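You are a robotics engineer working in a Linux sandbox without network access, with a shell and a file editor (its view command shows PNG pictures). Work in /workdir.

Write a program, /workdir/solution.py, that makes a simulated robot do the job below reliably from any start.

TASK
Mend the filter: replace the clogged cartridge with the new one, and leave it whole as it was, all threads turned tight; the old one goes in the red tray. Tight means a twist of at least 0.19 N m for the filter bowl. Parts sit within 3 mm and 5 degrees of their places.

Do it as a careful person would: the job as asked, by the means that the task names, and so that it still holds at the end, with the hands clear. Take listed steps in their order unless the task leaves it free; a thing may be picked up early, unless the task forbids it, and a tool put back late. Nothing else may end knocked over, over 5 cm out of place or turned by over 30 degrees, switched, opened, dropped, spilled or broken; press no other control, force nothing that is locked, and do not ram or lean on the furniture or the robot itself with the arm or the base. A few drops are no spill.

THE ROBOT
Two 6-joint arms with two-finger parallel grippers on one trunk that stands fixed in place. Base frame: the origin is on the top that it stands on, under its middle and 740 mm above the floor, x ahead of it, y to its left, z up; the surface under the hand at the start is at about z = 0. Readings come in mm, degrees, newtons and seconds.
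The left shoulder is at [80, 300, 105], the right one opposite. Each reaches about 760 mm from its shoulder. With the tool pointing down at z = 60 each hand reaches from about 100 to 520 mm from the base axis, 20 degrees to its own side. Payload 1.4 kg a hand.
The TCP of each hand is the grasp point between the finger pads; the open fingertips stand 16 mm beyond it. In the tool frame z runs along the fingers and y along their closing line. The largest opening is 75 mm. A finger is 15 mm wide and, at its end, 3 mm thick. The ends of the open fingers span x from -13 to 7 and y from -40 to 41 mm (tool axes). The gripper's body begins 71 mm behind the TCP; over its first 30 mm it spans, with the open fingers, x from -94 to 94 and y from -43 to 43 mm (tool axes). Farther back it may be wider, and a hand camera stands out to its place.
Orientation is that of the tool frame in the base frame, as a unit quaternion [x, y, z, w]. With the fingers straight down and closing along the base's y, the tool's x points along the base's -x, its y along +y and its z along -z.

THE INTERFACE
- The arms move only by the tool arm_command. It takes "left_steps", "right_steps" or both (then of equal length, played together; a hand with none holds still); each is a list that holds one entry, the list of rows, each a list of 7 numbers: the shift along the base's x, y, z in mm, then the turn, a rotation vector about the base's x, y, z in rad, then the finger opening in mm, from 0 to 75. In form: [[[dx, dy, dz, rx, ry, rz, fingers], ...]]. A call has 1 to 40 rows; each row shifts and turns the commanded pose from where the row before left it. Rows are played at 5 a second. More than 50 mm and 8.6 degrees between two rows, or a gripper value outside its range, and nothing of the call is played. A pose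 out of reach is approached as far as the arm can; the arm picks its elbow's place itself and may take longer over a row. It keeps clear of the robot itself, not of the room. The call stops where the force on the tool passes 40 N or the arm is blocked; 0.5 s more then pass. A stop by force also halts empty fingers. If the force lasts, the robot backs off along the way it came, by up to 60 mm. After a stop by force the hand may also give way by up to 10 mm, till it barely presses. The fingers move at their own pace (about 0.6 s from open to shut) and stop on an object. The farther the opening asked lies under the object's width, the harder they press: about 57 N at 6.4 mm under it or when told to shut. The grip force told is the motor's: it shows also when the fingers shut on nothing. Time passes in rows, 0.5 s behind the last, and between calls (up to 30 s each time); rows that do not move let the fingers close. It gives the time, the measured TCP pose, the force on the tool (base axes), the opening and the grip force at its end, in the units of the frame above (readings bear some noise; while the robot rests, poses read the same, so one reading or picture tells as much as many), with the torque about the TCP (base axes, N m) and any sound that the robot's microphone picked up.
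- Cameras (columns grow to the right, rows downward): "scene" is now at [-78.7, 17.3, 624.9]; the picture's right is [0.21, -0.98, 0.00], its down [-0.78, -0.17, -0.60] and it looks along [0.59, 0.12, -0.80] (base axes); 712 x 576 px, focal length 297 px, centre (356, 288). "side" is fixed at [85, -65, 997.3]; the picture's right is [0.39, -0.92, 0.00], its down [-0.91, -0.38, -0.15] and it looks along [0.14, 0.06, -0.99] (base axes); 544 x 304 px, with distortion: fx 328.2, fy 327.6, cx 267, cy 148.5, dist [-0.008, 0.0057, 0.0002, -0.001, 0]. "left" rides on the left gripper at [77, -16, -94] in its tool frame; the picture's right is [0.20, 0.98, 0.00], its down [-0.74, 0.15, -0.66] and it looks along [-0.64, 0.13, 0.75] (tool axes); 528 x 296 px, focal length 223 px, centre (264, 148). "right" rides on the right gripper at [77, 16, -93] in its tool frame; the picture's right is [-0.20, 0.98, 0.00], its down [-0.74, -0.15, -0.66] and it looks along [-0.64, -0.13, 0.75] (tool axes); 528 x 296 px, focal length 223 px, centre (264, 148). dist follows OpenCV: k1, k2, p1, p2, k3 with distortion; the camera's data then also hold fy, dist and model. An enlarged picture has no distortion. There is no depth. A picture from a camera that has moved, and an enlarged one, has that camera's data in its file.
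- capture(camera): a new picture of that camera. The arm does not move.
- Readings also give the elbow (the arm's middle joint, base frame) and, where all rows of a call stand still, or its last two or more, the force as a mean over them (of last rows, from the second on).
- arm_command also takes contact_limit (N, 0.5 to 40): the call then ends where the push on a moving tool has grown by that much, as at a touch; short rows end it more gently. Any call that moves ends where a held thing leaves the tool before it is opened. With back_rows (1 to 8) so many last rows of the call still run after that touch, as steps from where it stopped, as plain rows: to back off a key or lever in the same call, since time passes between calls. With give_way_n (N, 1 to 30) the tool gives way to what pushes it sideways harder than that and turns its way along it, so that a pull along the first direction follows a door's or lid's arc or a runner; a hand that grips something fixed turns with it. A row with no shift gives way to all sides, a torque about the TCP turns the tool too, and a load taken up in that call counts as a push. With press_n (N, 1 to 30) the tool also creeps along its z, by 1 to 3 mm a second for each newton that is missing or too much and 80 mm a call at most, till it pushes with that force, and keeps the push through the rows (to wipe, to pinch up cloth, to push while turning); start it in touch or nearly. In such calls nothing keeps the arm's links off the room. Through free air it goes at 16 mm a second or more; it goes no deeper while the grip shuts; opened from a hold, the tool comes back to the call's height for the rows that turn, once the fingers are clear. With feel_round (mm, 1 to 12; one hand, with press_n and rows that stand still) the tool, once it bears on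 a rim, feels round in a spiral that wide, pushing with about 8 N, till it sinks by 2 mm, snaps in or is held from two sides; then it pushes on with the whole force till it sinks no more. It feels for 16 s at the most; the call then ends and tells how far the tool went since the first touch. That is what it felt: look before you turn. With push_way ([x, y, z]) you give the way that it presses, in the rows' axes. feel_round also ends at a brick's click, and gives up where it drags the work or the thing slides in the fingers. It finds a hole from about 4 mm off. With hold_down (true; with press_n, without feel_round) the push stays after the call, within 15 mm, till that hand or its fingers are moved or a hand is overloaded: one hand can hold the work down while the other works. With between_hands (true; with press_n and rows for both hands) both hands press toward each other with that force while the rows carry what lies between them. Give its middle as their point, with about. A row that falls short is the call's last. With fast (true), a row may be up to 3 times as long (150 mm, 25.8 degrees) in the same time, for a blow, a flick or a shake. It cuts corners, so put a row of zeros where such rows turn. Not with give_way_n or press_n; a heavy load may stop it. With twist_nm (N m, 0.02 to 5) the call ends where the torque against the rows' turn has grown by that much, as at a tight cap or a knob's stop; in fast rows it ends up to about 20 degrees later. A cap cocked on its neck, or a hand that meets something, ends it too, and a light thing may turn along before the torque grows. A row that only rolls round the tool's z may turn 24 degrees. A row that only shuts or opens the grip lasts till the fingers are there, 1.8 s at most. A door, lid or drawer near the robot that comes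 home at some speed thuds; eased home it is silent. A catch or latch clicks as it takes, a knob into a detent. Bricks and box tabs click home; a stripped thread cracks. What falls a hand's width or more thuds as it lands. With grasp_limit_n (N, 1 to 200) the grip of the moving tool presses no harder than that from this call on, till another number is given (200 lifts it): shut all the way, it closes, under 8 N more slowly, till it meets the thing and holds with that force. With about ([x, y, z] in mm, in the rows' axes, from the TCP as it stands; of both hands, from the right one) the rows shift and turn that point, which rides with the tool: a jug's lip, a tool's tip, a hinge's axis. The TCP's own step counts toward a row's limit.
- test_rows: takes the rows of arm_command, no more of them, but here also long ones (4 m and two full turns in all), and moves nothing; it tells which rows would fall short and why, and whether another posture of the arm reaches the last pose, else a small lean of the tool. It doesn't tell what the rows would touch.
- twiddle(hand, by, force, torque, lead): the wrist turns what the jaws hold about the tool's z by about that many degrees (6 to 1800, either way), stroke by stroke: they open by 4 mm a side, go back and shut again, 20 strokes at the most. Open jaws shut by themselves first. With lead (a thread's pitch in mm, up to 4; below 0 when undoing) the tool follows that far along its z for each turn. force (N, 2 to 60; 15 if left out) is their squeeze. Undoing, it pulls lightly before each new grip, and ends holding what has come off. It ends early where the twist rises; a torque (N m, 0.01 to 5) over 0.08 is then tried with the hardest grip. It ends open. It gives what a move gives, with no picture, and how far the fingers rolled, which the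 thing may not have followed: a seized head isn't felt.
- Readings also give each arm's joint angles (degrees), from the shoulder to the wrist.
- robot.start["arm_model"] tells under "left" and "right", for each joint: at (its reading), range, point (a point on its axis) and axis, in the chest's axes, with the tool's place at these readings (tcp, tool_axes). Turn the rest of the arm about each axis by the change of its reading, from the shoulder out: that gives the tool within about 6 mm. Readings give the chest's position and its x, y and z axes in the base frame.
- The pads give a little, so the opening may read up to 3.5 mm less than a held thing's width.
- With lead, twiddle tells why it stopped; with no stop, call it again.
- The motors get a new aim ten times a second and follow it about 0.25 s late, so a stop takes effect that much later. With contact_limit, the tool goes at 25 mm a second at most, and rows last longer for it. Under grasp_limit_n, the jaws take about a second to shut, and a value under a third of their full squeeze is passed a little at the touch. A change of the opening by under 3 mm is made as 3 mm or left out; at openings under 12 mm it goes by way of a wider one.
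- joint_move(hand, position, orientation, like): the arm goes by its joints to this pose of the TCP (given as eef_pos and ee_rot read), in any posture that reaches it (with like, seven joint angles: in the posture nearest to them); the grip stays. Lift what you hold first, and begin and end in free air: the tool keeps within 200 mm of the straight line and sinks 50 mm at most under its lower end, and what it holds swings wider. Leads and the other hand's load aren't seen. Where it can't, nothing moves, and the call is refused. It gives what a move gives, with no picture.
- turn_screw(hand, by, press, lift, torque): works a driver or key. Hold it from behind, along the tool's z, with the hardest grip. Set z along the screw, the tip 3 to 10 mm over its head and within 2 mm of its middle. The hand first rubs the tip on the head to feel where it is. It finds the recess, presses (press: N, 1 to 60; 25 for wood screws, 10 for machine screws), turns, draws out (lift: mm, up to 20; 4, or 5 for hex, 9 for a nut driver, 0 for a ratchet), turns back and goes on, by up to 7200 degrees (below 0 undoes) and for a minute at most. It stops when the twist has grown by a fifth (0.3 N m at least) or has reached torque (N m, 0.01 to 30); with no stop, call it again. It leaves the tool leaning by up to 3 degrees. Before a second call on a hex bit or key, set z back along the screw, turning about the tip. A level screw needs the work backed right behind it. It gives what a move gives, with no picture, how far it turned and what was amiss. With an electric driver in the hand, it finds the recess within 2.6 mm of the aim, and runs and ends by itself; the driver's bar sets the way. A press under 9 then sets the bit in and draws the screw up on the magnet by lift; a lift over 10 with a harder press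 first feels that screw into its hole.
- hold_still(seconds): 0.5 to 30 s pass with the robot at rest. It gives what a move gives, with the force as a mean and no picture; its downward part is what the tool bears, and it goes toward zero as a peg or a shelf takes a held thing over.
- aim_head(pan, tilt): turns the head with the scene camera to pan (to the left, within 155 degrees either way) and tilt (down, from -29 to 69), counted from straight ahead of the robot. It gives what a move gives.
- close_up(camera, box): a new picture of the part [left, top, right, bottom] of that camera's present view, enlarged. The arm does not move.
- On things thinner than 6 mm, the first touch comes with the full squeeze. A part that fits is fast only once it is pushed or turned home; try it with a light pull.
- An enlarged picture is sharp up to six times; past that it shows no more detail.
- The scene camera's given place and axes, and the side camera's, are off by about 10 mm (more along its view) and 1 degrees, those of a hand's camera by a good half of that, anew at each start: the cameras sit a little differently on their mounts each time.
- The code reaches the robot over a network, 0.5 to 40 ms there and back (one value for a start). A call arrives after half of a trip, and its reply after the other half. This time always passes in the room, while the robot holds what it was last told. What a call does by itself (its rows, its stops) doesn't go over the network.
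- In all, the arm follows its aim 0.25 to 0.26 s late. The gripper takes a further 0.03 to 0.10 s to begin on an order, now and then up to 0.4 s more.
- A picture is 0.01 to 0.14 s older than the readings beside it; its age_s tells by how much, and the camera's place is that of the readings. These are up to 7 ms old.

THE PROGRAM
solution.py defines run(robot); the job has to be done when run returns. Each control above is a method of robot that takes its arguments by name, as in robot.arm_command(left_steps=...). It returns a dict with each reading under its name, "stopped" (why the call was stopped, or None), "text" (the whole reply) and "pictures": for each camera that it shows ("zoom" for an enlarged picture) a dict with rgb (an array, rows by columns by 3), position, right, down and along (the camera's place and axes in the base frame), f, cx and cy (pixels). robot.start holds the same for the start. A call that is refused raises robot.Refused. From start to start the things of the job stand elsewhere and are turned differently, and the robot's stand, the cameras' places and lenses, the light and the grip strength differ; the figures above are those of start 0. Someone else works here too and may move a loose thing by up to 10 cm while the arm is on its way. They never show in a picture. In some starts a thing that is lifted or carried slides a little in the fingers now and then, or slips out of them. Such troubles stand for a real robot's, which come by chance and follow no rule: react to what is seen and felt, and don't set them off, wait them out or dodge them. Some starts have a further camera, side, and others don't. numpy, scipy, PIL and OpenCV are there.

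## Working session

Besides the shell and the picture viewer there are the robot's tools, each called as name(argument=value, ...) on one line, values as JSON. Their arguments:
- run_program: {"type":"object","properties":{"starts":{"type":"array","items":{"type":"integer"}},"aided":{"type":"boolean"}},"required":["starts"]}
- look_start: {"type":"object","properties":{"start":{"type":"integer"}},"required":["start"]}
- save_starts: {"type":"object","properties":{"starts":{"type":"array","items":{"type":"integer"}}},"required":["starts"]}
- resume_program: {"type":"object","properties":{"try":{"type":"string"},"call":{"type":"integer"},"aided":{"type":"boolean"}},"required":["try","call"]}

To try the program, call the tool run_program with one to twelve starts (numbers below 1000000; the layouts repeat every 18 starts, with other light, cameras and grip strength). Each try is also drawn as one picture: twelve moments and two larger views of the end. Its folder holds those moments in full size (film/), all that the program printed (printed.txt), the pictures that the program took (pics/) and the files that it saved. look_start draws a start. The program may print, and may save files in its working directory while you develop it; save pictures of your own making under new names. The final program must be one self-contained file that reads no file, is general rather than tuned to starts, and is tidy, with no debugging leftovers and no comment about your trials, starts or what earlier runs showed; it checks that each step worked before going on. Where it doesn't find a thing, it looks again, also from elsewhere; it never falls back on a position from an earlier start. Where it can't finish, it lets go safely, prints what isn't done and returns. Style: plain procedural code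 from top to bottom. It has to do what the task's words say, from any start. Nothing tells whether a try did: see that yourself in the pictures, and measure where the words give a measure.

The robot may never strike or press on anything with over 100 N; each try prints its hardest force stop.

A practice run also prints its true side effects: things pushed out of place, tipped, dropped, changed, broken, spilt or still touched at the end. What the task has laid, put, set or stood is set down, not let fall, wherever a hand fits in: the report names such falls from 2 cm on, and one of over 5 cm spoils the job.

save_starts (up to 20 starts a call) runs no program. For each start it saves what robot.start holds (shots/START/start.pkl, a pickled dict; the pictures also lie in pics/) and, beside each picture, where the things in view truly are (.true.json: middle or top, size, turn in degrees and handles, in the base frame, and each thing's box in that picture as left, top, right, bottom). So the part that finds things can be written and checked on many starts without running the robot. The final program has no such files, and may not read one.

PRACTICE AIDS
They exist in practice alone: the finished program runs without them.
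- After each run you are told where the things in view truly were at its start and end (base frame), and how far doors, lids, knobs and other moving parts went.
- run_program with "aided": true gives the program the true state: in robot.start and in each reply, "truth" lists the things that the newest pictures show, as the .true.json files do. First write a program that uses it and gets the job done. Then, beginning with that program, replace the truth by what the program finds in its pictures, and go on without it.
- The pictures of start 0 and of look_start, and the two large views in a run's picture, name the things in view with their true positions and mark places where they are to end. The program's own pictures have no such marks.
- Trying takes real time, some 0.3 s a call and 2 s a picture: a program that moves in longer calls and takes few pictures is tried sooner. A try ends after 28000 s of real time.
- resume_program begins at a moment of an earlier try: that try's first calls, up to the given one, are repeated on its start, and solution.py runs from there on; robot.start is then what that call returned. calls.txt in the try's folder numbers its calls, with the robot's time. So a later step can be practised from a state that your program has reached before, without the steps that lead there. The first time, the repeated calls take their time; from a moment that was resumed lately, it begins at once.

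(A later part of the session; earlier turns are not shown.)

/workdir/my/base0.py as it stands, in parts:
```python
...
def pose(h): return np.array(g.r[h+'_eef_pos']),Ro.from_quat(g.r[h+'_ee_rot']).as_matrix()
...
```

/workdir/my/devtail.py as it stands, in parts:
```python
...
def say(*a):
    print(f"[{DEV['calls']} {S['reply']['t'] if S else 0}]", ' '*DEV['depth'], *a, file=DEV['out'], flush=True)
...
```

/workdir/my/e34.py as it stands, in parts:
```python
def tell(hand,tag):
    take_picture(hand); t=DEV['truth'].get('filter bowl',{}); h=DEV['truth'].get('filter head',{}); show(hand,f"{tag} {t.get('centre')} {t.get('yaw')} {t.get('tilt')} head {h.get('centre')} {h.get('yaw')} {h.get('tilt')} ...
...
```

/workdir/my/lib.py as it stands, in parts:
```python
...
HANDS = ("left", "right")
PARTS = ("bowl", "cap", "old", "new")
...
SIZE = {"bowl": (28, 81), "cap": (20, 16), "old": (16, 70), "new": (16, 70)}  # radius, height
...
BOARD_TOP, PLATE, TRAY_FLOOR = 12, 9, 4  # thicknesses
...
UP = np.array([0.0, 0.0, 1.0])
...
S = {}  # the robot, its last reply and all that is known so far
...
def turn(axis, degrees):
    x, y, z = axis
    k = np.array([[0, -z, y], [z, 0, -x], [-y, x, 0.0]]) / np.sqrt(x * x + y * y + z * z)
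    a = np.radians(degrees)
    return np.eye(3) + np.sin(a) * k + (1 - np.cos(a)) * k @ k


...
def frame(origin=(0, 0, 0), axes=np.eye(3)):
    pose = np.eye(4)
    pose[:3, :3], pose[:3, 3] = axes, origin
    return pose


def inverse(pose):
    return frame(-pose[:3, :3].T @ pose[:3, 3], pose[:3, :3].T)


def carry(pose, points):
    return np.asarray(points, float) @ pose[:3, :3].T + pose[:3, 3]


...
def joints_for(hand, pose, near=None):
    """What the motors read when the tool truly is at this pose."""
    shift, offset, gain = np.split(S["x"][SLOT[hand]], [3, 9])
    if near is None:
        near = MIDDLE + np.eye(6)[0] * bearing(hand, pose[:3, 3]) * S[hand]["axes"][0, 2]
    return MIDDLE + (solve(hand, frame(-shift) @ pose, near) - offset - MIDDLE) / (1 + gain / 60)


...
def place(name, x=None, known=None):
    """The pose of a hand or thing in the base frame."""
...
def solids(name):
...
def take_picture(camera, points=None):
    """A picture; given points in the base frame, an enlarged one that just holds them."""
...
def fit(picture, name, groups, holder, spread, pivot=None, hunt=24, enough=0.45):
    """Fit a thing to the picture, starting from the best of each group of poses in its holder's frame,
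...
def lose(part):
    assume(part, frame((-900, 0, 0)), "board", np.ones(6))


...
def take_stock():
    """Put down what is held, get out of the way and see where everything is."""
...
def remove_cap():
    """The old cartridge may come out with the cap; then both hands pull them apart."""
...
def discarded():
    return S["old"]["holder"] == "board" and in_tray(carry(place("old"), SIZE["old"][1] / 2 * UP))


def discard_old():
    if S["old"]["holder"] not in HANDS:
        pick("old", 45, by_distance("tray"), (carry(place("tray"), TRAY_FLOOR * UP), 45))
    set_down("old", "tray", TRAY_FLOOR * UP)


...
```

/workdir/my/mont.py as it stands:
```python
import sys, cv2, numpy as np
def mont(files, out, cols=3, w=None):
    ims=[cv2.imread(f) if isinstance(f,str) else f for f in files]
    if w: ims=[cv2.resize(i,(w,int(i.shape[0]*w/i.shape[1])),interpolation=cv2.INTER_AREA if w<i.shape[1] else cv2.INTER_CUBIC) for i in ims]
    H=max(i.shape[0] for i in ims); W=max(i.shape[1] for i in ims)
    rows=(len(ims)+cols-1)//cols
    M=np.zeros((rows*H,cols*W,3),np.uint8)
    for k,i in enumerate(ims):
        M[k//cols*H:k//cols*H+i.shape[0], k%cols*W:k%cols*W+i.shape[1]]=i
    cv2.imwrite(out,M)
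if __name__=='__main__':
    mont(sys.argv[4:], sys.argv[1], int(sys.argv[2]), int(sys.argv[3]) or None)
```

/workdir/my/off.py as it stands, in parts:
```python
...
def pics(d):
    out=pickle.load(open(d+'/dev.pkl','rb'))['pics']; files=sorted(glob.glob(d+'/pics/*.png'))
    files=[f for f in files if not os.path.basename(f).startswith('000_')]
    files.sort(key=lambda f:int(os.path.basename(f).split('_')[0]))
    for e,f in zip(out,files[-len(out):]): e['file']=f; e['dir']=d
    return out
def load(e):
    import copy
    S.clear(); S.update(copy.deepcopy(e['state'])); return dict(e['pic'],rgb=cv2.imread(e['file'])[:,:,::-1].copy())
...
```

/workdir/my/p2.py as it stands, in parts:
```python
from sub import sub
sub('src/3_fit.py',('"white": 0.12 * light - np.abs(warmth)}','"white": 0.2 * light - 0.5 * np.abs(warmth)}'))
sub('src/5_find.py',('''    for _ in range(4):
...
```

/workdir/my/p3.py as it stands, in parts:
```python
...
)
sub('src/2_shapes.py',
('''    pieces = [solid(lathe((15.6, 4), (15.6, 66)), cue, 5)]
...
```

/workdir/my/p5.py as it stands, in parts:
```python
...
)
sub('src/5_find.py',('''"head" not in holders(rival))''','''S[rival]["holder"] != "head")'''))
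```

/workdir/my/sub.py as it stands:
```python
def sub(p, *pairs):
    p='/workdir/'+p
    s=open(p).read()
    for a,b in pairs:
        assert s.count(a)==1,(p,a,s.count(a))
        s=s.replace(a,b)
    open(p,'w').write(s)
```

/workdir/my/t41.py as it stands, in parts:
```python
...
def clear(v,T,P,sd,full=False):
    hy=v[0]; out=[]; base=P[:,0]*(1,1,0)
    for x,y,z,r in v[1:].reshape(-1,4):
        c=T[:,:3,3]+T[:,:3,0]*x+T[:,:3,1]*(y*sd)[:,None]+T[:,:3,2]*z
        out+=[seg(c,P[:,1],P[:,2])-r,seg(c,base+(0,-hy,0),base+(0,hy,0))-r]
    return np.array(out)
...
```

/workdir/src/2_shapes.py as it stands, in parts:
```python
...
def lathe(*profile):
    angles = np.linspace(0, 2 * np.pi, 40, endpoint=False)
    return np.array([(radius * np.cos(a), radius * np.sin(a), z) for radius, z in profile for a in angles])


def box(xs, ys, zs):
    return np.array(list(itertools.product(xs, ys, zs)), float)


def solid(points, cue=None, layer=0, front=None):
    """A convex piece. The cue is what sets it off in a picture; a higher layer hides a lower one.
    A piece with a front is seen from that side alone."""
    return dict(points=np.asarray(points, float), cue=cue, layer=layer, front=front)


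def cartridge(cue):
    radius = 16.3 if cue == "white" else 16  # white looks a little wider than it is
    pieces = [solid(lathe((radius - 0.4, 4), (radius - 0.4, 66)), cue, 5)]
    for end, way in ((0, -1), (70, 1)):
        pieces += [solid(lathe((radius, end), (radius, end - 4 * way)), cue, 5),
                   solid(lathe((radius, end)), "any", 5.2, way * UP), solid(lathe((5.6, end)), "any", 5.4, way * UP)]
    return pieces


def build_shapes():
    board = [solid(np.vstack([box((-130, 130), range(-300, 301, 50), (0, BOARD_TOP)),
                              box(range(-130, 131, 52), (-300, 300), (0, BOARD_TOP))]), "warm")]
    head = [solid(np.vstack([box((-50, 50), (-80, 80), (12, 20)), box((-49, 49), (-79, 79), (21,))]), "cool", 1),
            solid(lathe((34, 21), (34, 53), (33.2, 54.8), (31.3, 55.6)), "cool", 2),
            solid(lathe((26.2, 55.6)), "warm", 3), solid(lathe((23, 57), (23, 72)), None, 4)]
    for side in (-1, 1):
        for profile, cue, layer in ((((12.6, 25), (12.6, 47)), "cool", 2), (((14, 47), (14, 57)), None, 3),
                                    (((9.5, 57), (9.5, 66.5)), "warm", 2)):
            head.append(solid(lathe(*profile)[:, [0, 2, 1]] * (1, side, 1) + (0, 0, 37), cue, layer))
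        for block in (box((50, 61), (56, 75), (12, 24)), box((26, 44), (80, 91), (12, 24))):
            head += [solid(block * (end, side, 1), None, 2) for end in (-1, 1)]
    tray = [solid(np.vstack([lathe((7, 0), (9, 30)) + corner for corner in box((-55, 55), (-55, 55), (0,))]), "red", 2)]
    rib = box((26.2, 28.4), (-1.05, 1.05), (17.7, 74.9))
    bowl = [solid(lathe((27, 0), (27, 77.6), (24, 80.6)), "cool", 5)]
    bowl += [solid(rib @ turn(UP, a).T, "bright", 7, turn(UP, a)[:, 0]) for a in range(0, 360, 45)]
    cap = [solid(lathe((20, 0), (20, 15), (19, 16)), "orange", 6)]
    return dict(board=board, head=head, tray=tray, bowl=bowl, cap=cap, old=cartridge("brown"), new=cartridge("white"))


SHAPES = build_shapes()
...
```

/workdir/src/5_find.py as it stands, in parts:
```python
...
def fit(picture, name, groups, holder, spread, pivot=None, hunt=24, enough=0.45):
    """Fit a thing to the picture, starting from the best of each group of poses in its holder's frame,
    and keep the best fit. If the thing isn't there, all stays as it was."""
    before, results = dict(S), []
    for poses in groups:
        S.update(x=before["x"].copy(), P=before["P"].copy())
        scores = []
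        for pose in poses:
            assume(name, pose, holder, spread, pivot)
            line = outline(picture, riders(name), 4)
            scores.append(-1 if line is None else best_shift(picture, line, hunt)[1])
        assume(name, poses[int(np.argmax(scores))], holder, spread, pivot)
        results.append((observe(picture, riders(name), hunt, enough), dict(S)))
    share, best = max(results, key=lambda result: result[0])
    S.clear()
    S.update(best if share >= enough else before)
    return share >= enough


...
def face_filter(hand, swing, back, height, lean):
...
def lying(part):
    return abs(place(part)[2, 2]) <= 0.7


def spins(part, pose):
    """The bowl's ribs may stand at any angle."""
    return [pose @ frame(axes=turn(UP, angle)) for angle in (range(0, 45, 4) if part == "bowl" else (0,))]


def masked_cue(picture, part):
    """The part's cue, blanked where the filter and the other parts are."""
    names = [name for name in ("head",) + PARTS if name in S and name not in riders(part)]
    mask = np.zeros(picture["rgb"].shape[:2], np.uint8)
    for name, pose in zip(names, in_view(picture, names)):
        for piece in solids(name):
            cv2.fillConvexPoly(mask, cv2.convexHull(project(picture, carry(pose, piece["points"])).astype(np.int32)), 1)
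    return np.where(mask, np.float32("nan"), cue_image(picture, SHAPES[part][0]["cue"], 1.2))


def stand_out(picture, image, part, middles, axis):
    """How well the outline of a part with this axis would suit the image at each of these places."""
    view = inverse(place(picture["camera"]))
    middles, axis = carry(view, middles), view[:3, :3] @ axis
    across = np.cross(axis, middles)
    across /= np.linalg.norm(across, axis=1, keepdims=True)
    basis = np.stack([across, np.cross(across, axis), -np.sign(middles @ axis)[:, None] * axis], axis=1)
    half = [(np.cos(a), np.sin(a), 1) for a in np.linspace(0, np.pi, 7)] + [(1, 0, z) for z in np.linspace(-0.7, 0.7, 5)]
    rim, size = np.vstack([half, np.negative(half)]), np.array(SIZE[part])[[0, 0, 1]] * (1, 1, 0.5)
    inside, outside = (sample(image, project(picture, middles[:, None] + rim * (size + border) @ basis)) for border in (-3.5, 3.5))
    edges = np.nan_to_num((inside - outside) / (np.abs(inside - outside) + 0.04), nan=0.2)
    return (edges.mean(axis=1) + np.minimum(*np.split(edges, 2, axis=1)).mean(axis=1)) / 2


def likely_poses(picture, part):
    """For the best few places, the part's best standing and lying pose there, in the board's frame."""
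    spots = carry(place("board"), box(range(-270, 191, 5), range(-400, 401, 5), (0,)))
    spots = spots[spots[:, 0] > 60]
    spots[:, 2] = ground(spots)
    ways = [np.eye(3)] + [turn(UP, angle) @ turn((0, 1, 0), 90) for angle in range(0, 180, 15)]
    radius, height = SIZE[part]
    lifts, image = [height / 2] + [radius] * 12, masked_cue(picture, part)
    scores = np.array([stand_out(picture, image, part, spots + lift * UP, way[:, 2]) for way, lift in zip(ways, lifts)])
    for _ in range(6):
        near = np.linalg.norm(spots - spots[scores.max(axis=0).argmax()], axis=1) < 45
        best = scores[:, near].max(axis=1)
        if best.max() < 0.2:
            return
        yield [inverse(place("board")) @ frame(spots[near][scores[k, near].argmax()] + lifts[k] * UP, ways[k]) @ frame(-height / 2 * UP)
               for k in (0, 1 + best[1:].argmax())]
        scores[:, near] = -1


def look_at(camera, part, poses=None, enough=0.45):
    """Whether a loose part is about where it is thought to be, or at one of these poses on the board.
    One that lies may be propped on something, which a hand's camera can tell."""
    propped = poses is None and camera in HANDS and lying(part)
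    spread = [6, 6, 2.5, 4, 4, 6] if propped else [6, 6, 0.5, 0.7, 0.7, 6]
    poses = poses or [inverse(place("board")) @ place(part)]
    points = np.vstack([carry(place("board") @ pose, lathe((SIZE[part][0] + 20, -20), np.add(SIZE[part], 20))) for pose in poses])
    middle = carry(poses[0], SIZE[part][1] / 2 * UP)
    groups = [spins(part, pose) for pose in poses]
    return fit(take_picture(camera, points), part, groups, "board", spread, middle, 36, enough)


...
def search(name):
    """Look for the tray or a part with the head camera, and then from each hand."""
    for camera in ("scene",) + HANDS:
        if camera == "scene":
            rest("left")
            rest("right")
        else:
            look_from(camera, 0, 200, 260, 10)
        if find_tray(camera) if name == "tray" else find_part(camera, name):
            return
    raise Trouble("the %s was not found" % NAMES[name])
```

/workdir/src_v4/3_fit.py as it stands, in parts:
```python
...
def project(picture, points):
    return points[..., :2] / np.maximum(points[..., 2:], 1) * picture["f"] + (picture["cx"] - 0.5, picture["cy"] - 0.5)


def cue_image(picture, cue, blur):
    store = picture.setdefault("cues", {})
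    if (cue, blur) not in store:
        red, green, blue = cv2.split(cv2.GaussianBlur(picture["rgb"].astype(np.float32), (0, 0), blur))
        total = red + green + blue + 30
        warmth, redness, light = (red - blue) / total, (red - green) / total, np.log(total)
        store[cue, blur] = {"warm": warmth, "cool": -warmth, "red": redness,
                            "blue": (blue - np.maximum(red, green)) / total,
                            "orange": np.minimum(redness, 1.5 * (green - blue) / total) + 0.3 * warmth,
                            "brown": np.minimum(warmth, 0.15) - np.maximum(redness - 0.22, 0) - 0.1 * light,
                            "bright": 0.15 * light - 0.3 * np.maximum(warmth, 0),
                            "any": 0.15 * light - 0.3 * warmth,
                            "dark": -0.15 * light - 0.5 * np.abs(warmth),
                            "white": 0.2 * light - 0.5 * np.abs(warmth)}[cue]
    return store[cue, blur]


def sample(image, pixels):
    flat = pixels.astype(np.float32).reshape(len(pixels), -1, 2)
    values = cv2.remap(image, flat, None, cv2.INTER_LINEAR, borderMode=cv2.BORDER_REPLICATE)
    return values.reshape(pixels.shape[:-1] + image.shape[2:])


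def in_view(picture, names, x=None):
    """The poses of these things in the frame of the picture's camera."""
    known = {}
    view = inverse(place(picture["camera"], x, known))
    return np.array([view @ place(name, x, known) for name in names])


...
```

View /workdir/my/m.png

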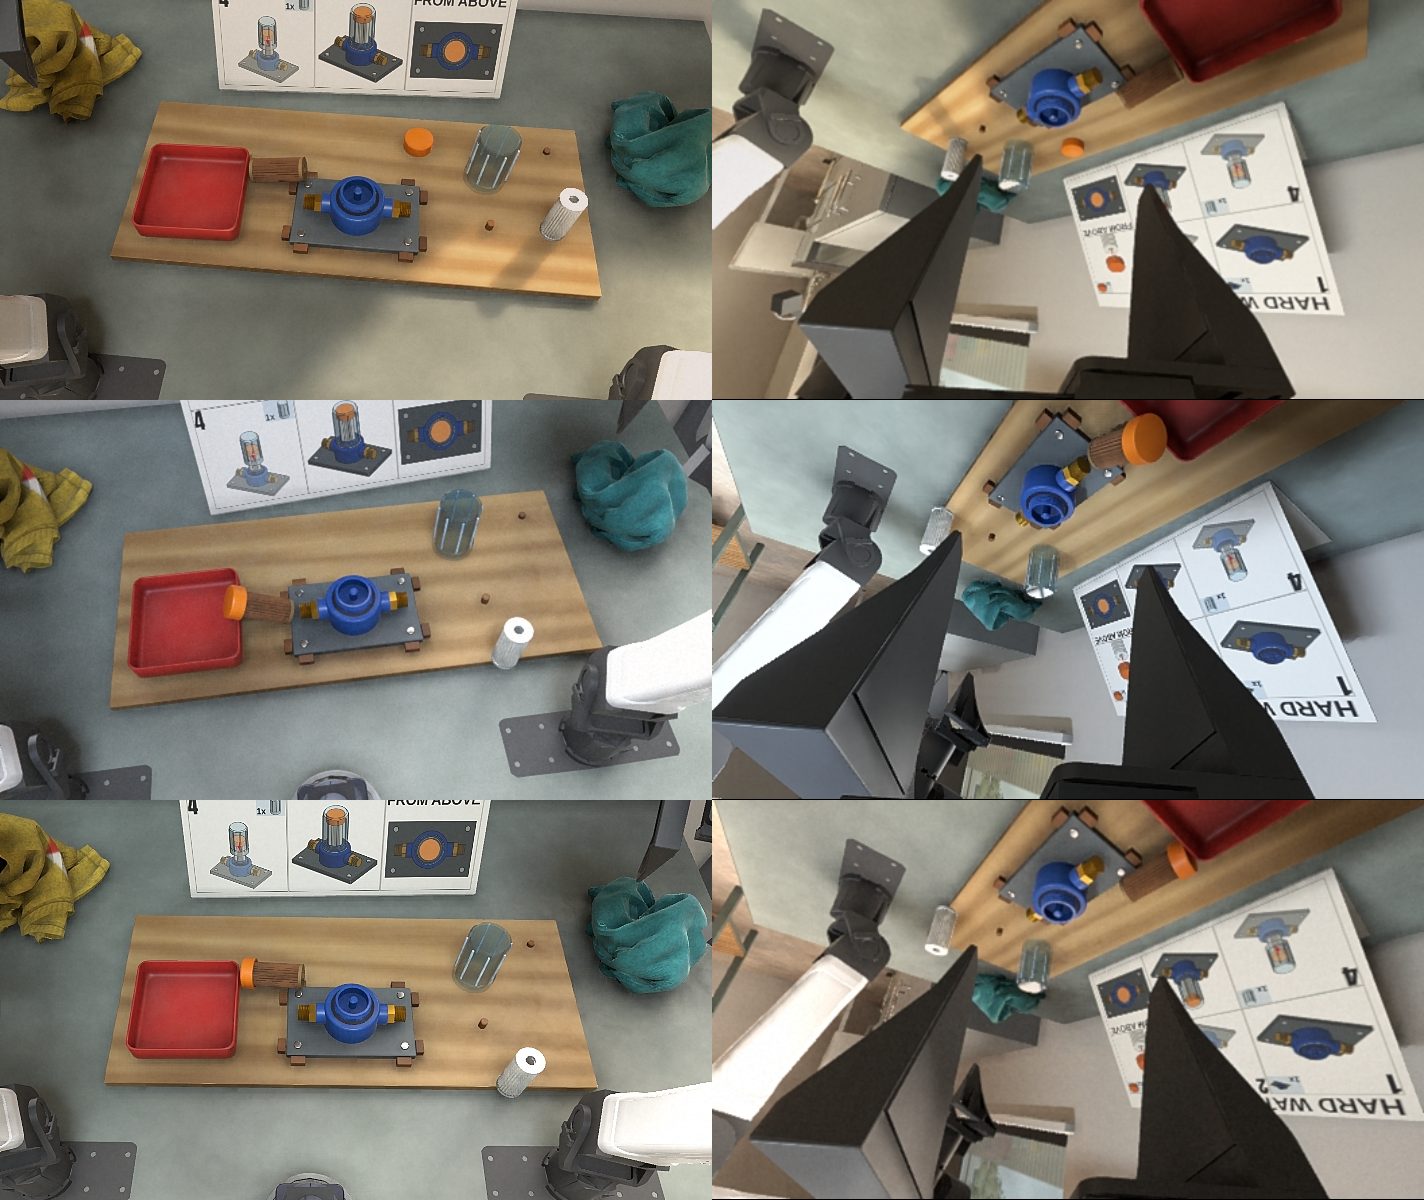

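```bash
cd /workdir/my; cat > t69.py <<'E'
from off import *
ims=[]
def rust(p,blur=1.2):
    r,g,b=cv2.split(cv2.GaussianBlur(p['rgb'].astype(np.float32),(0,0),blur)); t=r+g+b+30
    w,rd,l=(r-b)/t,(r-g)/t,np.log(t); h=2*rd-w
    return np.maximum(np.minimum(h,0.2-h),-0.06)+0.4*np.minimum(w,.15)-0.03*l, h
for d,ns in (('035_start109',(192,202)),('035_start206',(152,162)),('035_start207',(145,155))):
    E={e['n']:e for e in pics('/workdir/runs/'+d)}
    for n in ns:
        p=load(E[n]); c,h=rust(p)
        im=cv2.applyColorMap(np.clip((c+0.25)/0.3*255,0,255).astype(np.uint8),cv2.COLORMAP_TURBO)
        im=cv2.resize(im,None,fx=600/p['rgb'].shape[1],fy=600/p['rgb'].shape[1]); 
        ims.append(im[(im.shape[0]-336)//2:][:336].copy() if im.shape[0]>336 else im)
mont(ims,'/workdir/my/m.png',2)
E
python3 t69.py
```

```text
(no output)
```

View /workdir/my/m.png

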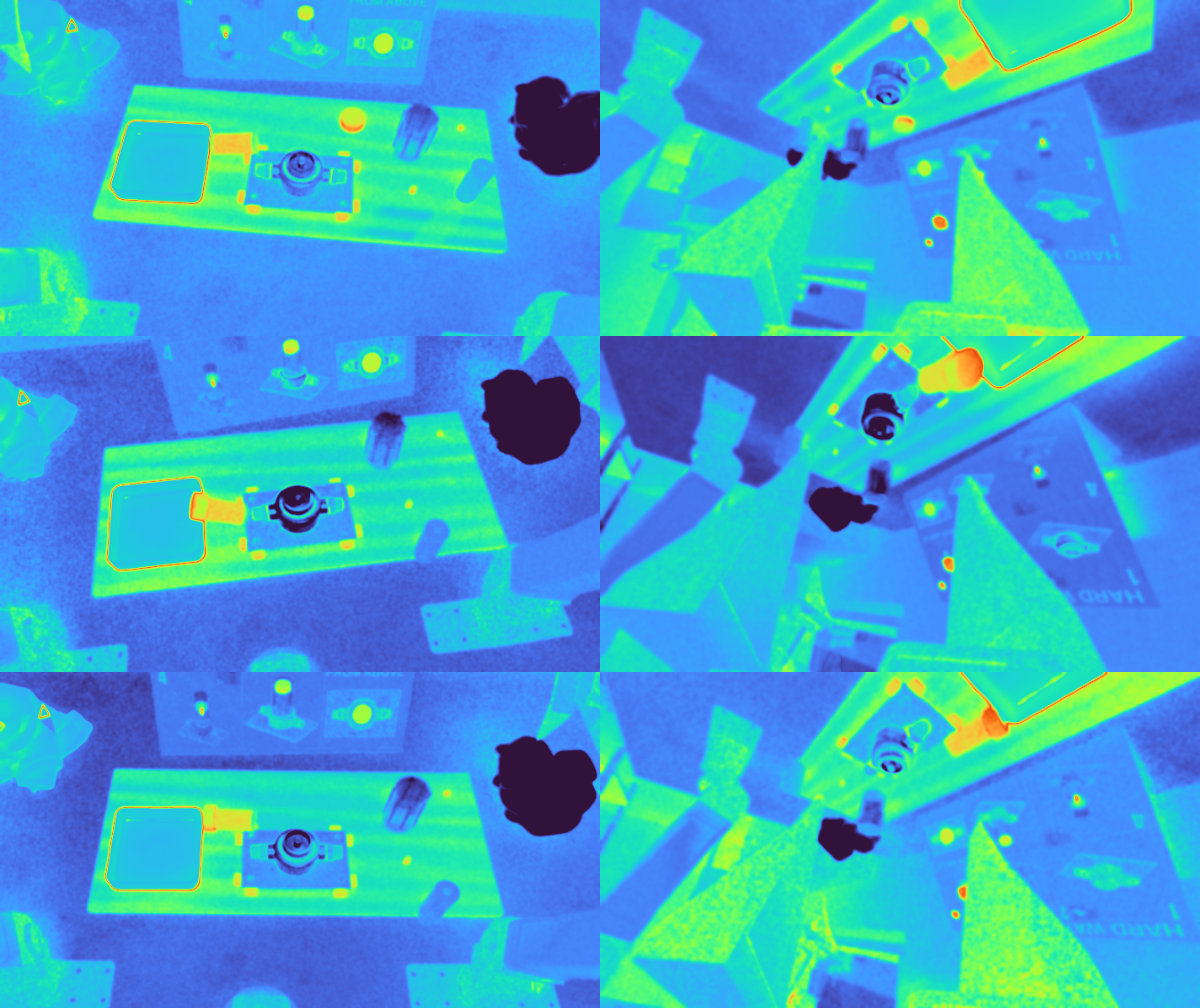

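```bash
cd /workdir; cp -r src src_v5; cat > my/p6.py <<'E'
from sub import sub
sub('src/3_fit.py',
('''                            "brown": np.minimum(warmth, 0.15) - np.maximum(redness - 0.22, 0) - 0.1 * light,
''','''                            "brown": np.minimum(warmth, 0.15) - np.maximum(redness - 0.22, 0) - 0.1 * light,
                            "rust": (0.4 * np.minimum(warmth, 0.15) - 0.03 * light
                                     - np.minimum(np.abs(2 * redness - warmth - 0.1), 0.16)),
'''))
sub('src/2_shapes.py',
('''def cartridge(cue):
    radius = 16.3 if cue == "white" else 16  # white looks a little wider than it is
    pieces = [solid(lathe((radius - 0.4, 4), (radius - 0.4, 66)), cue, 5)]
''','''def cartridge(radius, pleats, rings):
    pieces = [solid(lathe((radius - 0.4, 4), (radius - 0.4, 66)), pleats, 5)]
'''),
('''(radius, end - 4 * way)), cue, 5),''','''(radius, end - 4 * way)), rings, 5),'''),
('''    return dict(board=board, head=head, tray=tray, bowl=bowl, cap=cap, old=cartridge("brown"), new=cartridge("white"))
''','''    new = cartridge(16.3, "white", "white")  # white looks a little wider than it is
    return dict(board=board, head=head, tray=tray, bowl=bowl, cap=cap, old=cartridge(16, "rust", "brown"), new=new)
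'''))
sub('src/5_find.py',
('''    """The part's cue, blanked where the filter and the other parts are."""
''','''    """The part's cue, no lower than the board's, and blanked where the filter and the other parts are."""
    image = cv2.morphologyEx(cue_image(picture, SHAPES[part][0]["cue"], 1.2), cv2.MORPH_OPEN, np.ones((3, 3)))
    wood = carry(in_view(picture, ["board"])[0], box(range(-110, 111, 20), range(-280, 281, 20), (BOARD_TOP,)))
    image = np.maximum(image, np.median(sample(image, project(picture, wood[:, None]))))
'''),
('''cue_image(picture, SHAPES[part][0]["cue"], 1.2))


def stand_out''','''image)


def stand_out'''))
E
PYTHONPATH=my python3 my/p6.py; python3 my/build.py -; cd my; cat > t70.py <<'E'
from off import *
from multiprocessing import Pool
TN={'old':'clogged cartridge','new':'new cartridge','cap':'cartridge cap','bowl':'filter bowl'}
def job(d):
    out=[]
    try: P=pics(d)
    except Exception: return out
    for e in P:
        s=e['stack']; T=e['truth']
        if e['pic']['camera']!='scene' or s[-1] not in('find_part','take_stock') or 'filter head' not in T or 'tray' not in e['state']: continue
        for part,tn in TN.items():
            tn=[k for k in T if {'old':'clogged','new':'new','cap':'cap','bowl':'bowl'}[part] in k]
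            if not tn: continue
            t=T[tn[0]]; rel=np.array(t['centre'])-np.array(T['filter head']['centre'])*(1,1,0)
            if np.hypot(*rel[:2])<20 or rel[2]>70: continue
            try: p=load(e)
            except Exception: continue
            if 'caution' not in S: continue
            if part=='cap' and S.get('cap',{}).get('holder')=='old': continue
            lose(part); H=place('head'); yaw=np.degrees(np.arctan2(H[1,0],H[0,0])); rank=-1; n=0
            for i,poses in enumerate(likely_poses(p,part)):
                c=carry(place('board')@poses[0 if min(t['tilt'],180-t['tilt'])<30 else 1],SIZE[part][1]/2*UP); n+=1
                if rank<0 and np.linalg.norm((c-H[:3,3]-rel)[:2])<25: rank=i
            out.append((part,rank,n,os.path.basename(d),e['n'],t['tilt'],rel))
    return out
if __name__=='__main__':
    with Pool(2) as P: R=sum(P.map(job,sorted(glob.glob('/workdir/runs/03[2-9]*'))),[])
    for part in TN:
        r=[x for x in R if x[0]==part]; print(part,len(r),'ranks',np.bincount([x[1]+1 for x in r]),'n',np.mean([x[2] for x in r]))
        for x in [x for x in r if x[1]!=0][:10]: print('   ',x)
E
time OMP_NUM_THREADS=1 python3 t70.py
```

```text
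old 183 ranks [  0 183] n 6.0
new 185 ranks [ 22 162   0   1] n 6.0
    ('new', -1, 6, '033_start109', 417, 0, array([-87., -93.,  47.]))
    ('new', -1, 6, '033_start109', 423, 0, array([-87., -93.,  47.]))
    ('new', -1, 6, '033_start109', 453, 0, array([-87., -93.,  47.]))
    ('new', -1, 6, '033_start109', 459, 0, array([-87., -93.,  47.]))
    ('new', -1, 6, '033_start109', 489, 0, array([-87., -93.,  47.]))
    ('new', -1, 6, '033_start109', 495, 0, array([-87., -93.,  47.]))
    ('new', -1, 6, '033_start109', 525, 0, array([-87., -93.,  47.]))
    ('new', -1, 6, '033_start109', 531, 0, array([-87., -93.,  47.]))
    ('new', -1, 6, '033_start109', 561, 0, array([-87., -93.,  47.]))
    ('new', -1, 6, '033_start109', 567, 0, array([-87., -93.,  47.]))
cap 71 ranks [ 0 71] n 6.0
bowl 163 ranks [  0 162   1] n 6.0
    ('bowl', 1, 6, '035_start205', 298, 0, array([  51., -262.,   53.]))
real	1m57.175s
user	3m7.600s
sys	0m15.872s
```

```bash
cd /workdir/my; cat > t71.py <<'E'
from off import *
from multiprocessing import Pool
G=fit.__globals__; _so=stand_out; LAST=[]
def so(picture,image,part,middles,axis):
    r=_so(picture,image,part,middles,axis); LAST.append((middles,r)); return r
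G['stand_out']=so
def job(d):
    out=[]
    try: P=pics(d)
    except Exception: return out
    P=[e for e in P if e['stack'][-1] in('find_part','take_stock') and 'filter head' in e['truth'] and 'tray' in e['state']]
    for e in P[:7]:
        s=e['stack']; T=e['truth']
        for part in PARTS:
            tn=[k for k in T if {'old':'clogged','new':'new','cap':'cap','bowl':'bowl'}[part] in k]
            if not tn: continue
            t=T[tn[0]]; rel=np.array(t['centre'])-np.array(T['filter head']['centre'])*(1,1,0)
            if np.hypot(*rel[:2])<20 or rel[2]>70: continue
            p=load(e)
            if part=='cap' and S.get('cap',{}).get('holder')=='old': continue
            lose(part); H=place('head'); LAST.clear(); next(likely_poses(p,part),None)
            sc=np.max([r for _,r in LAST],axis=0); dist=np.linalg.norm((LAST[0][0]-H[:3,3]-rel)[:,:2],axis=1)
            out.append((part,e['pic']['camera']=='scene',sc[dist<20].max(),sc[dist>60].max(),os.path.basename(d),e['n']))
    return out
if __name__=='__main__':
    np.set_printoptions(precision=2)
    with Pool(2) as P: R=sum(P.map(job,sorted(glob.glob('/workdir/runs/03[2-9]*'))),[])
    for part in PARTS:
      for sc in (1,0):
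        r=[x for x in R if x[0]==part and x[1]==sc]
        if not r: continue
        a=np.array([x[2:4] for x in r]); print(part,sc,len(r),'true',np.percentile(a[:,0],[0,5,50,100]),'false',np.percentile(a[:,1],[0,50,95,100]), sorted(r,key=lambda x:x[2])[0][4:])
E
time OMP_NUM_THREADS=1 python3 t71.py
```

```text
bowl 1 61 true [0.43 0.45 0.57 0.65] false [0.24 0.35 0.41 0.45] ('035_start201', 225)
bowl 0 8 true [0.   0.   0.43 0.54] false [0.13 0.37 0.48 0.49] ('035_start205', 175)
cap 1 31 true [0.53 0.56 0.84 0.86] false [0.24 0.3  0.36 0.37] ('034_start119', 189)
cap 0 2 true [0.8  0.8  0.81 0.82] false [0.36 0.36 0.37 0.37] ('035_start109', 202)
old 1 79 true [0.37 0.38 0.45 0.59] false [0.21 0.26 0.33 0.35] ('035_start207', 171)
old 0 8 true [0.   0.   0.32 0.46] false [0.22 0.25 0.29 0.29] ('035_start205', 175)
new 1 63 true [0.14 0.59 0.71 0.78] false [0.42 0.49 0.53 0.71] ('033_start109', 423)
new 0 12 true [0.   0.   0.25 0.53] false [0.45 0.5  0.54 0.55] ('035_start205', 175)
real	0m56.840s
user	1m37.899s
sys	0m7.963s
```

```bash
cd /workdir; cat > my/p7.py <<'E'
from sub import sub
sub('src/5_find.py',
('''    and keep the best fit. If the thing isn't there, all stays as it was."""''',
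 '''    and keep the best fit. Gives its share; if the thing isn't there, that is 0 and all stays as it was."""'''),
('''    S.update(best if share >= enough else before)
    return share >= enough
''','''    S.update(best if share >= enough else before)
    return share * (share >= enough)
'''),
('''        if best.max() < 0.2:''','''        if best.max() < 0.27:'''),
('''def look_at(camera, part, poses=None, enough=0.45):
    """Whether a loose part is about where it is thought to be, or at one of these poses on the board.
    One that lies may be propped on something, which a hand's camera can tell."""
    propped = poses is None and camera in HANDS and lying(part)
    spread = [6, 6, 2.5, 4, 4, 6] if propped else [6, 6, 0.5, 0.7, 0.7, 6]
''','''def propped(part, pose):
    """A lying part may have either end up on something; the head camera sees it in much the same place."""
    middle = carry(pose, SIZE[part][1] / 2 * UP)
    sight = carry(inverse(place("board")), place("scene")[:3, 3]) - middle
    return [frame(middle + sight * abs(tilt) / 2 / sight[2], turn(np.cross(pose[:3, 2], UP), tilt)) @ frame(-middle) @ pose
            for tilt in (0, 13, -13, 27, -27) if abs(pose[2, 2]) <= 0.7]


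def look_at(camera, part, poses=None, enough=0.45):
    """Whether a loose part is about where it is thought to be, or at one of these poses on the board."""
'''),
('''    middle = carry(poses[0], SIZE[part][1] / 2 * UP)
    groups = [spins(part, pose) for pose in poses]
    return fit(take_picture(camera, points), part, groups, "board", spread, middle, 36, enough)
''','''    picture, middle = take_picture(camera, points), carry(poses[0], SIZE[part][1] / 2 * UP)
    share = fit(picture, part, [spins(part, pose) for pose in poses], "board", [6, 6, 0.5, 0.7, 0.7, 6], middle, 36, enough)
    groups = [spins(part, tilted) for pose in poses for tilted in propped(part, pose)]
    if groups and share < 0.85:
        return fit(picture, part, groups, "board", [6, 6, 3, 5, 5, 6], middle, 36, max(enough, share + 0.05)) or share
    return share
'''))
E
PYTHONPATH=my python3 my/p7.py; python3 my/build.py -; cd my; cat > t72.py <<'E'
from off import *
G=fit.__globals__
cand=[(sw,b,h,l) for sw in (0,) for b in (40,80,120,160,200) for h in (200,240,280) for l in (0,)]
res={}
for d in ['033_start108','033_start109','033_start111','033_start114','033_start118','033_start122','033_start123','035_start205']:
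    e=[e for e in pics('/workdir/runs/'+d) if e['stack'][-1]=='take_stock'][0]
    for c in cand:
        p=load(e); G['rest']=lambda h:None
        def tr(hand,pose): S[hand]['joints']=joints_for(hand,pose)
        G['travel']=tr; seen=[]; leans=[]
        pts=carry(place('board'),box(range(-200,161,20),range(-340,341,20),(25,)))
        for hand in HANDS:
            ok=face_filter(hand,*c)
            pic=dict(f=223,cx=264,cy=148); V=inverse(place(hand+' camera')); q=carry(V,pts); px=project(pic,q)
            m=np.zeros((296,528),np.uint8); S['reply'][hand+'_grip_width']=75
            for piece in solids(hand):
                a=carry(V@place(hand),piece['points']); a=a[a[:,2]>15]
                if len(a)>2: cv2.fillConvexPoly(m,cv2.convexHull(project(pic,a).astype(np.int32)),1)
            m=cv2.dilate(m,np.ones((15,15)))
            v=ok&(q[:,2]>20)&(px>10).all(1)&(px<(518,286)).all(1); v[v]&=m[px[v,1].astype(int),px[v,0].astype(int)]==0
            seen.append(v); leans.append(np.degrees(np.arccos(-place(hand)[2,2])))
        res.setdefault(c,[]).append((np.mean(seen[0]|seen[1]),np.mean(seen[0]&seen[1]),*leans))
np.set_printoptions(precision=2)
for c,r in res.items(): print(c,np.mean(r,0),np.min(r,0)[0].round(2))
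E
OMP_NUM_THREADS=1 python3 t72.py
```

```text
Traceback (most recent call last):
  File "/workdir/my/t72.py", line 6, in <module>
    e=[e for e in pics('/workdir/runs/'+d) if e['stack'][-1]=='take_stock'][0]
      ~~~~~~~~~~~~~~~~~~~~~~~~~~~~~~~~~~~~~~~~~~~~~~~~~~~~~~~~~~~~~~~~~~~~~^^^
IndexError: list index out of range
```

```bash
cd /workdir/my; sed -i "s/if e\['stack'\]\[-1\]=='take_stock'\]\[0\]/if e['stack'][-1]=='find_part'][0]/" t72.py; OMP_NUM_THREADS=1 python3 t72.py
```

```text
Traceback (most recent call last):
  File "/workdir/my/t72.py", line 6, in <module>
    e=[e for e in pics('/workdir/runs/'+d) if e['stack'][-1]=='find_part'][0]
      ~~~~~~~~~~~~~~~~~~~~~~~~~~~~~~~~~~~~~~~~~~~~~~~~~~~~~~~~~~~~~~~~~~~~^^^
IndexError: list index out of range
```

```bash
cd /workdir/my; sed -i "s/^for d in \[.*\]:/for d in sorted(glob.glob('\/workdir\/runs\/03[35]*')):/; s/^    e=\[e for e in pics.*/    e=[e for e in pics(d) if e['stack'][-1]=='find_part'][:1]\n    if not e: continue\n    e=e[0]/" t72.py; OMP_NUM_THREADS=1 python3 t72.py
```

```text
(0, 40, 200, 0) [ 0.79  0.25 13.57 11.86] 0.75
(0, 40, 240, 0) [ 0.6   0.09 21.98 20.92] 0.0
(0, 40, 280, 0) [ 0.    0.   24.99 24.85] 0.0
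(0, 80, 200, 0) [ 0.78  0.36 10.71 10.29] 0.75
(0, 80, 240, 0) [ 0.82  0.26 19.75 19.71] 0.58
(0, 80, 280, 0) [ 0.    0.   24.99 24.85] 0.0
(0, 120, 200, 0) [ 0.8   0.42  9.43 10.57] 0.75
(0, 120, 240, 0) [ 0.78  0.3  19.   20.86] 0.57
(0, 120, 280, 0) [ 0.    0.   24.99 24.85] 0.0
(0, 160, 200, 0) [ 0.83  0.43  9.71 12.74] 0.59
(0, 160, 240, 0) [ 0.72  0.16 19.85 22.11] 0.61
(0, 160, 280, 0) [ 0.    0.   24.99 24.85] 0.0
(0, 200, 200, 0) [ 0.82  0.34 11.29 16.75] 0.63
(0, 200, 240, 0) [ 0.45  0.05 22.34 23.59] 0.0
(0, 200, 280, 0) [ 0.    0.   24.99 24.85] 0.0
```

```bash
cd /workdir; sed -i 's/look_from(camera, 0, 200, 260, 10)/look_from(camera, 0, 120, 200, 4)/' src/5_find.py; cat my/devtail.py; cat > my/e42.py <<'E'

def resumed():
    try:
        take_stock()
        if S['cap']['holder']=='old': remove_cap()
        if not discarded(): discard_old()
        say('discarded',discarded())
    except Trouble as e: print(e)
E
python3 my/build.py my/e42.py runs/035_start206 143
```

```text
import pickle, time, traceback, os
np.set_printoptions(precision=1, suppress=True, linewidth=200)
DEV = dict(out=None, calls=0, pics=[], truth={}, depth=0, states={})
TRUE = {'bowl':'filter bowl','cap':'centring cap','old':'clogged cartridge','new':'new cartridge','head':'filter head','tray':'red tray'}
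def say(*a):
    print(f"[{DEV['calls']} {S['reply']['t'] if S else 0}]", ' '*DEV['depth'], *a, file=DEV['out'], flush=True)
def snapshot():
    import copy
    d={k:copy.deepcopy(v) for k,v in S.items() if k not in('robot','views','reply')}
    d['reply']={k:v for k,v in S['reply'].items() if k not in('pictures','truth','arm_model')}
    d['views']={k:{a:(b if a!='rgb' else np.zeros(b.shape[:2]+(0,),np.uint8)) for a,b in v.items() if a!='cues'} for k,v in S['views'].items()}
    return d
class Spy:
    def __init__(s, r): s.r=r; s.start=r.start; s.Refused=r.Refused
    def __getattr__(s, n):
        def f(**k):
            r=getattr(s.r,n)(**k); DEV['calls']+=1
            if n in('capture','close_up'): DEV['truth']={t['name']:t for t in r.get('truth') or []}
            if r.get('stopped'): say('STOPPED',r['stopped'])
            extra=[l for l in r['text'].split('\n') if not l.startswith(('left_','right_','chest','head','t:')) and 'allow a turn' not in l or 'reach' in l] if n not in('capture','close_up') else []
            if extra: say('TEXT',extra)
            return r
        return f
def true_rel(part):
    t,h=DEV['truth'].get(TRUE[part]),DEV['truth'].get('filter head') or DEV.get('head')
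    if h: DEV['head']=h
    if not t or not h: return None
    return np.array(t['centre'])-np.array(h['centre'])*(1,1,0),t['tilt'],t['yaw']
def est_rel(part):
    T=place(part); H=place('head'); yaw=np.degrees(np.arctan2(H[1,0],H[0,0]))
    return turn(UP,-yaw)@(carry(T,(0,0,SIZE[part][1]/2))-H[:3,3]),np.degrees(np.arccos(np.clip(T[2,2],-1,1)))
def compare(part):
    t=true_rel(part); e=est_rel(part)
    return f'{part}: est {e[0]} tilt {e[1]:.1f}'+(f' ERR {e[0]-t[0]} true tilt {t[1]}' if t else '')
def show(hand,tag=''):
    r=S['reply']; a=S[hand]; G=true_pose(hand,a['goal']); N=place(hand)
    say(tag,hand,'at',N[:3,3],'off',N[:3,3]-G[:3,3],turn_between(N,G),'F',r[hand+'_contact_force'],'T',r[hand+'_wrist_torque'],'w',r[hand+'_grip_width'],r[hand+'_gripper_force'],'q',a['joints'].round(0))
_observe,_take=observe,take_picture
def take_picture(camera,points=None):
    p=_take(camera,points); p['n']=DEV['calls']
    DEV['pics'].append(dict(n=DEV['calls'],pic={k:v for k,v in p.items() if k!='rgb'},state=snapshot(),truth=DEV['truth'],stack=[f.name for f in traceback.extract_stack() if f.name!='g'][-5:-1]))
    return p
def observe(picture,names,*a,**k):
    cam=picture['camera']; h=cam.split()[0]; ref=h if h in HANDS else cam
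    b=inverse(place('head'))@place(ref) if 'head' in S else None; t=time.time()
    r=_observe(picture,names,*a,**k)
    d='' if b is None else ((inverse(place('head'))@place(ref))[:3,3]-b[:3,3],turn_between(inverse(place('head'))@place(ref),b))
    say('observe',picture.get('n'),h,names,f'share {r:.2f}',*d,*[compare(p) for p in names if p in PARTS])
    return r
def traced(name):
    f=globals()[name]
    def g(*a,**k):
        say('>',name,*[x for x in a if isinstance(x,(str,int,float))]); 
        if DEV['depth']<2: DEV['states'][DEV['calls'],name]=snapshot()
        DEV['depth']+=1
        try: return f(*a,**k)
        except Trouble as e:
            say('TROUBLE',e); raise
        finally: DEV['depth']-=1
    globals()[name]=g
def shown(name):
    f=globals()[name]
    def g(hand,*a,**k):
        n=DEV['calls']; r=f(hand,*a,**k); show(hand,f"{name}({DEV['calls']-n})"); return r
    globals()[name]=g
for _n in ('find_filter','find_tray','calibrate','pick','park','set_down','unscrew','split','insert','screw_down','rest','fetch','locate','stand_up','remove_bowl','remove_cap','discard_old','fit_part','take_stock','give_up','final_check','search','meet','pull_apart','survey'):
    if _n in globals(): traced(_n)
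for _n in ('reach','press','set_fingers'): shown(_n)
_run=run
def run(robot):
    DEV['out']=open('log.txt','w'); t=time.time()
    try:
        if 'RESUME' in globals():
            import base64,zlib
            S.clear(); S.update(pickle.loads(zlib.decompress(base64.b64decode(RESUME)))); S['robot']=Spy(robot); DEV['calls']=RESUME_CALL
            resumed()
        else: _run(Spy(robot))
    except Exception:
        say(traceback.format_exc()); print(traceback.format_exc()[-300:])
    say('real',time.time()-t,'cpu',time.process_time())
    pickle.dump(dict(pics=DEV['pics'],states=DEV['states']),open('dev.pkl','wb'))
```

resume_program(try="035_start206", call=143, aided=true)

```text
start 206: the program ran to its end; ended at 270 s after 45 calls; force stops 0; side effects: old cartridge is still touched; centring cap is still touched; picture: runs/036_start206/film.png
truly, at the start (base frame, mm): new cartridge middle [168.0, -225.0, 47.0], turned -125.0 degrees; centring cap middle [250.0, -50.0, 126.0], turned -90.0 degrees; filter bowl middle [250.0, -50.0, 98.0], turned -90.0 degrees; clogged cartridge middle [250.0, -50.0, 91.0], turned -90.0 degrees; scrap tray top [260.0, 155.0, 16.0], turned -90.0 degrees; yellow t-shirt middle [476.0, 406.0, 35.0], its own corners (two of the hem, then the upper outer ends) [[572.0, 420.0, 2.0], [485.0, 440.0, 2.0], [400.0, 473.0, 1.0], [515.0, 319.0, 1.0]], the middle of its top edge [390.0, 356.0, 9.0], 22% lying open; teal t-shirt middle [389.0, -458.0, 29.0], its own corners (two of the hem, then the upper outer ends) [[443.0, -442.0, 1.0], [431.0, -505.0, 1.0], [397.0, -558.0, 2.0], [344.0, -442.0, 1.0]], the middle of its top edge [394.0, -512.0, 27.0], 21% lying open; red tray middle [260.0, 155.0,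 27.0], turned -90.0 degrees; filter leaflet middle [562.0, -69.0, 133.0], turned -85.0 degrees; filter parts board middle [295.0, -50.0, 12.0], turned -90.0 degrees; filter head middle [250.0, -50.0, 42.0], turned -90.0 degrees
truly, at the end (base frame, mm): new cartridge middle [168.0, -225.0, 47.0], turned -125.0 degrees; centring cap middle [278.0, -16.0, 198.0], turned -29.0 degrees; filter bowl middle [345.0, -197.0, 53.0], turned -95.0 degrees; clogged cartridge middle [301.0, 5.0, 183.0], turned -29.0 degrees; scrap tray top [260.0, 155.0, 16.0], turned -90.0 degrees; filter head middle [251.0, -50.0, 42.0], turned -90.0 degrees; filter parts board middle [295.0, -50.0, 12.0], turned -90.0 degrees; red tray middle [260.0, 155.0, 27.0], turned -90.0 degrees; filter leaflet middle [562.0, -69.0, 133.0], turned -85.0 degrees; yellow t-shirt middle [476.0, 406.0, 35.0], its own corners (two of the hem, then the upper outer ends) [[572.0, 420.0, 2.0], [485.0, 440.0, 2.0], [400.0, 473.0, 1.0], [515.0, 319.0, 1.0]], the middle of its top edge [390.0, 356.0, 9.0], 22% lying open
the other hand missed the cap
```

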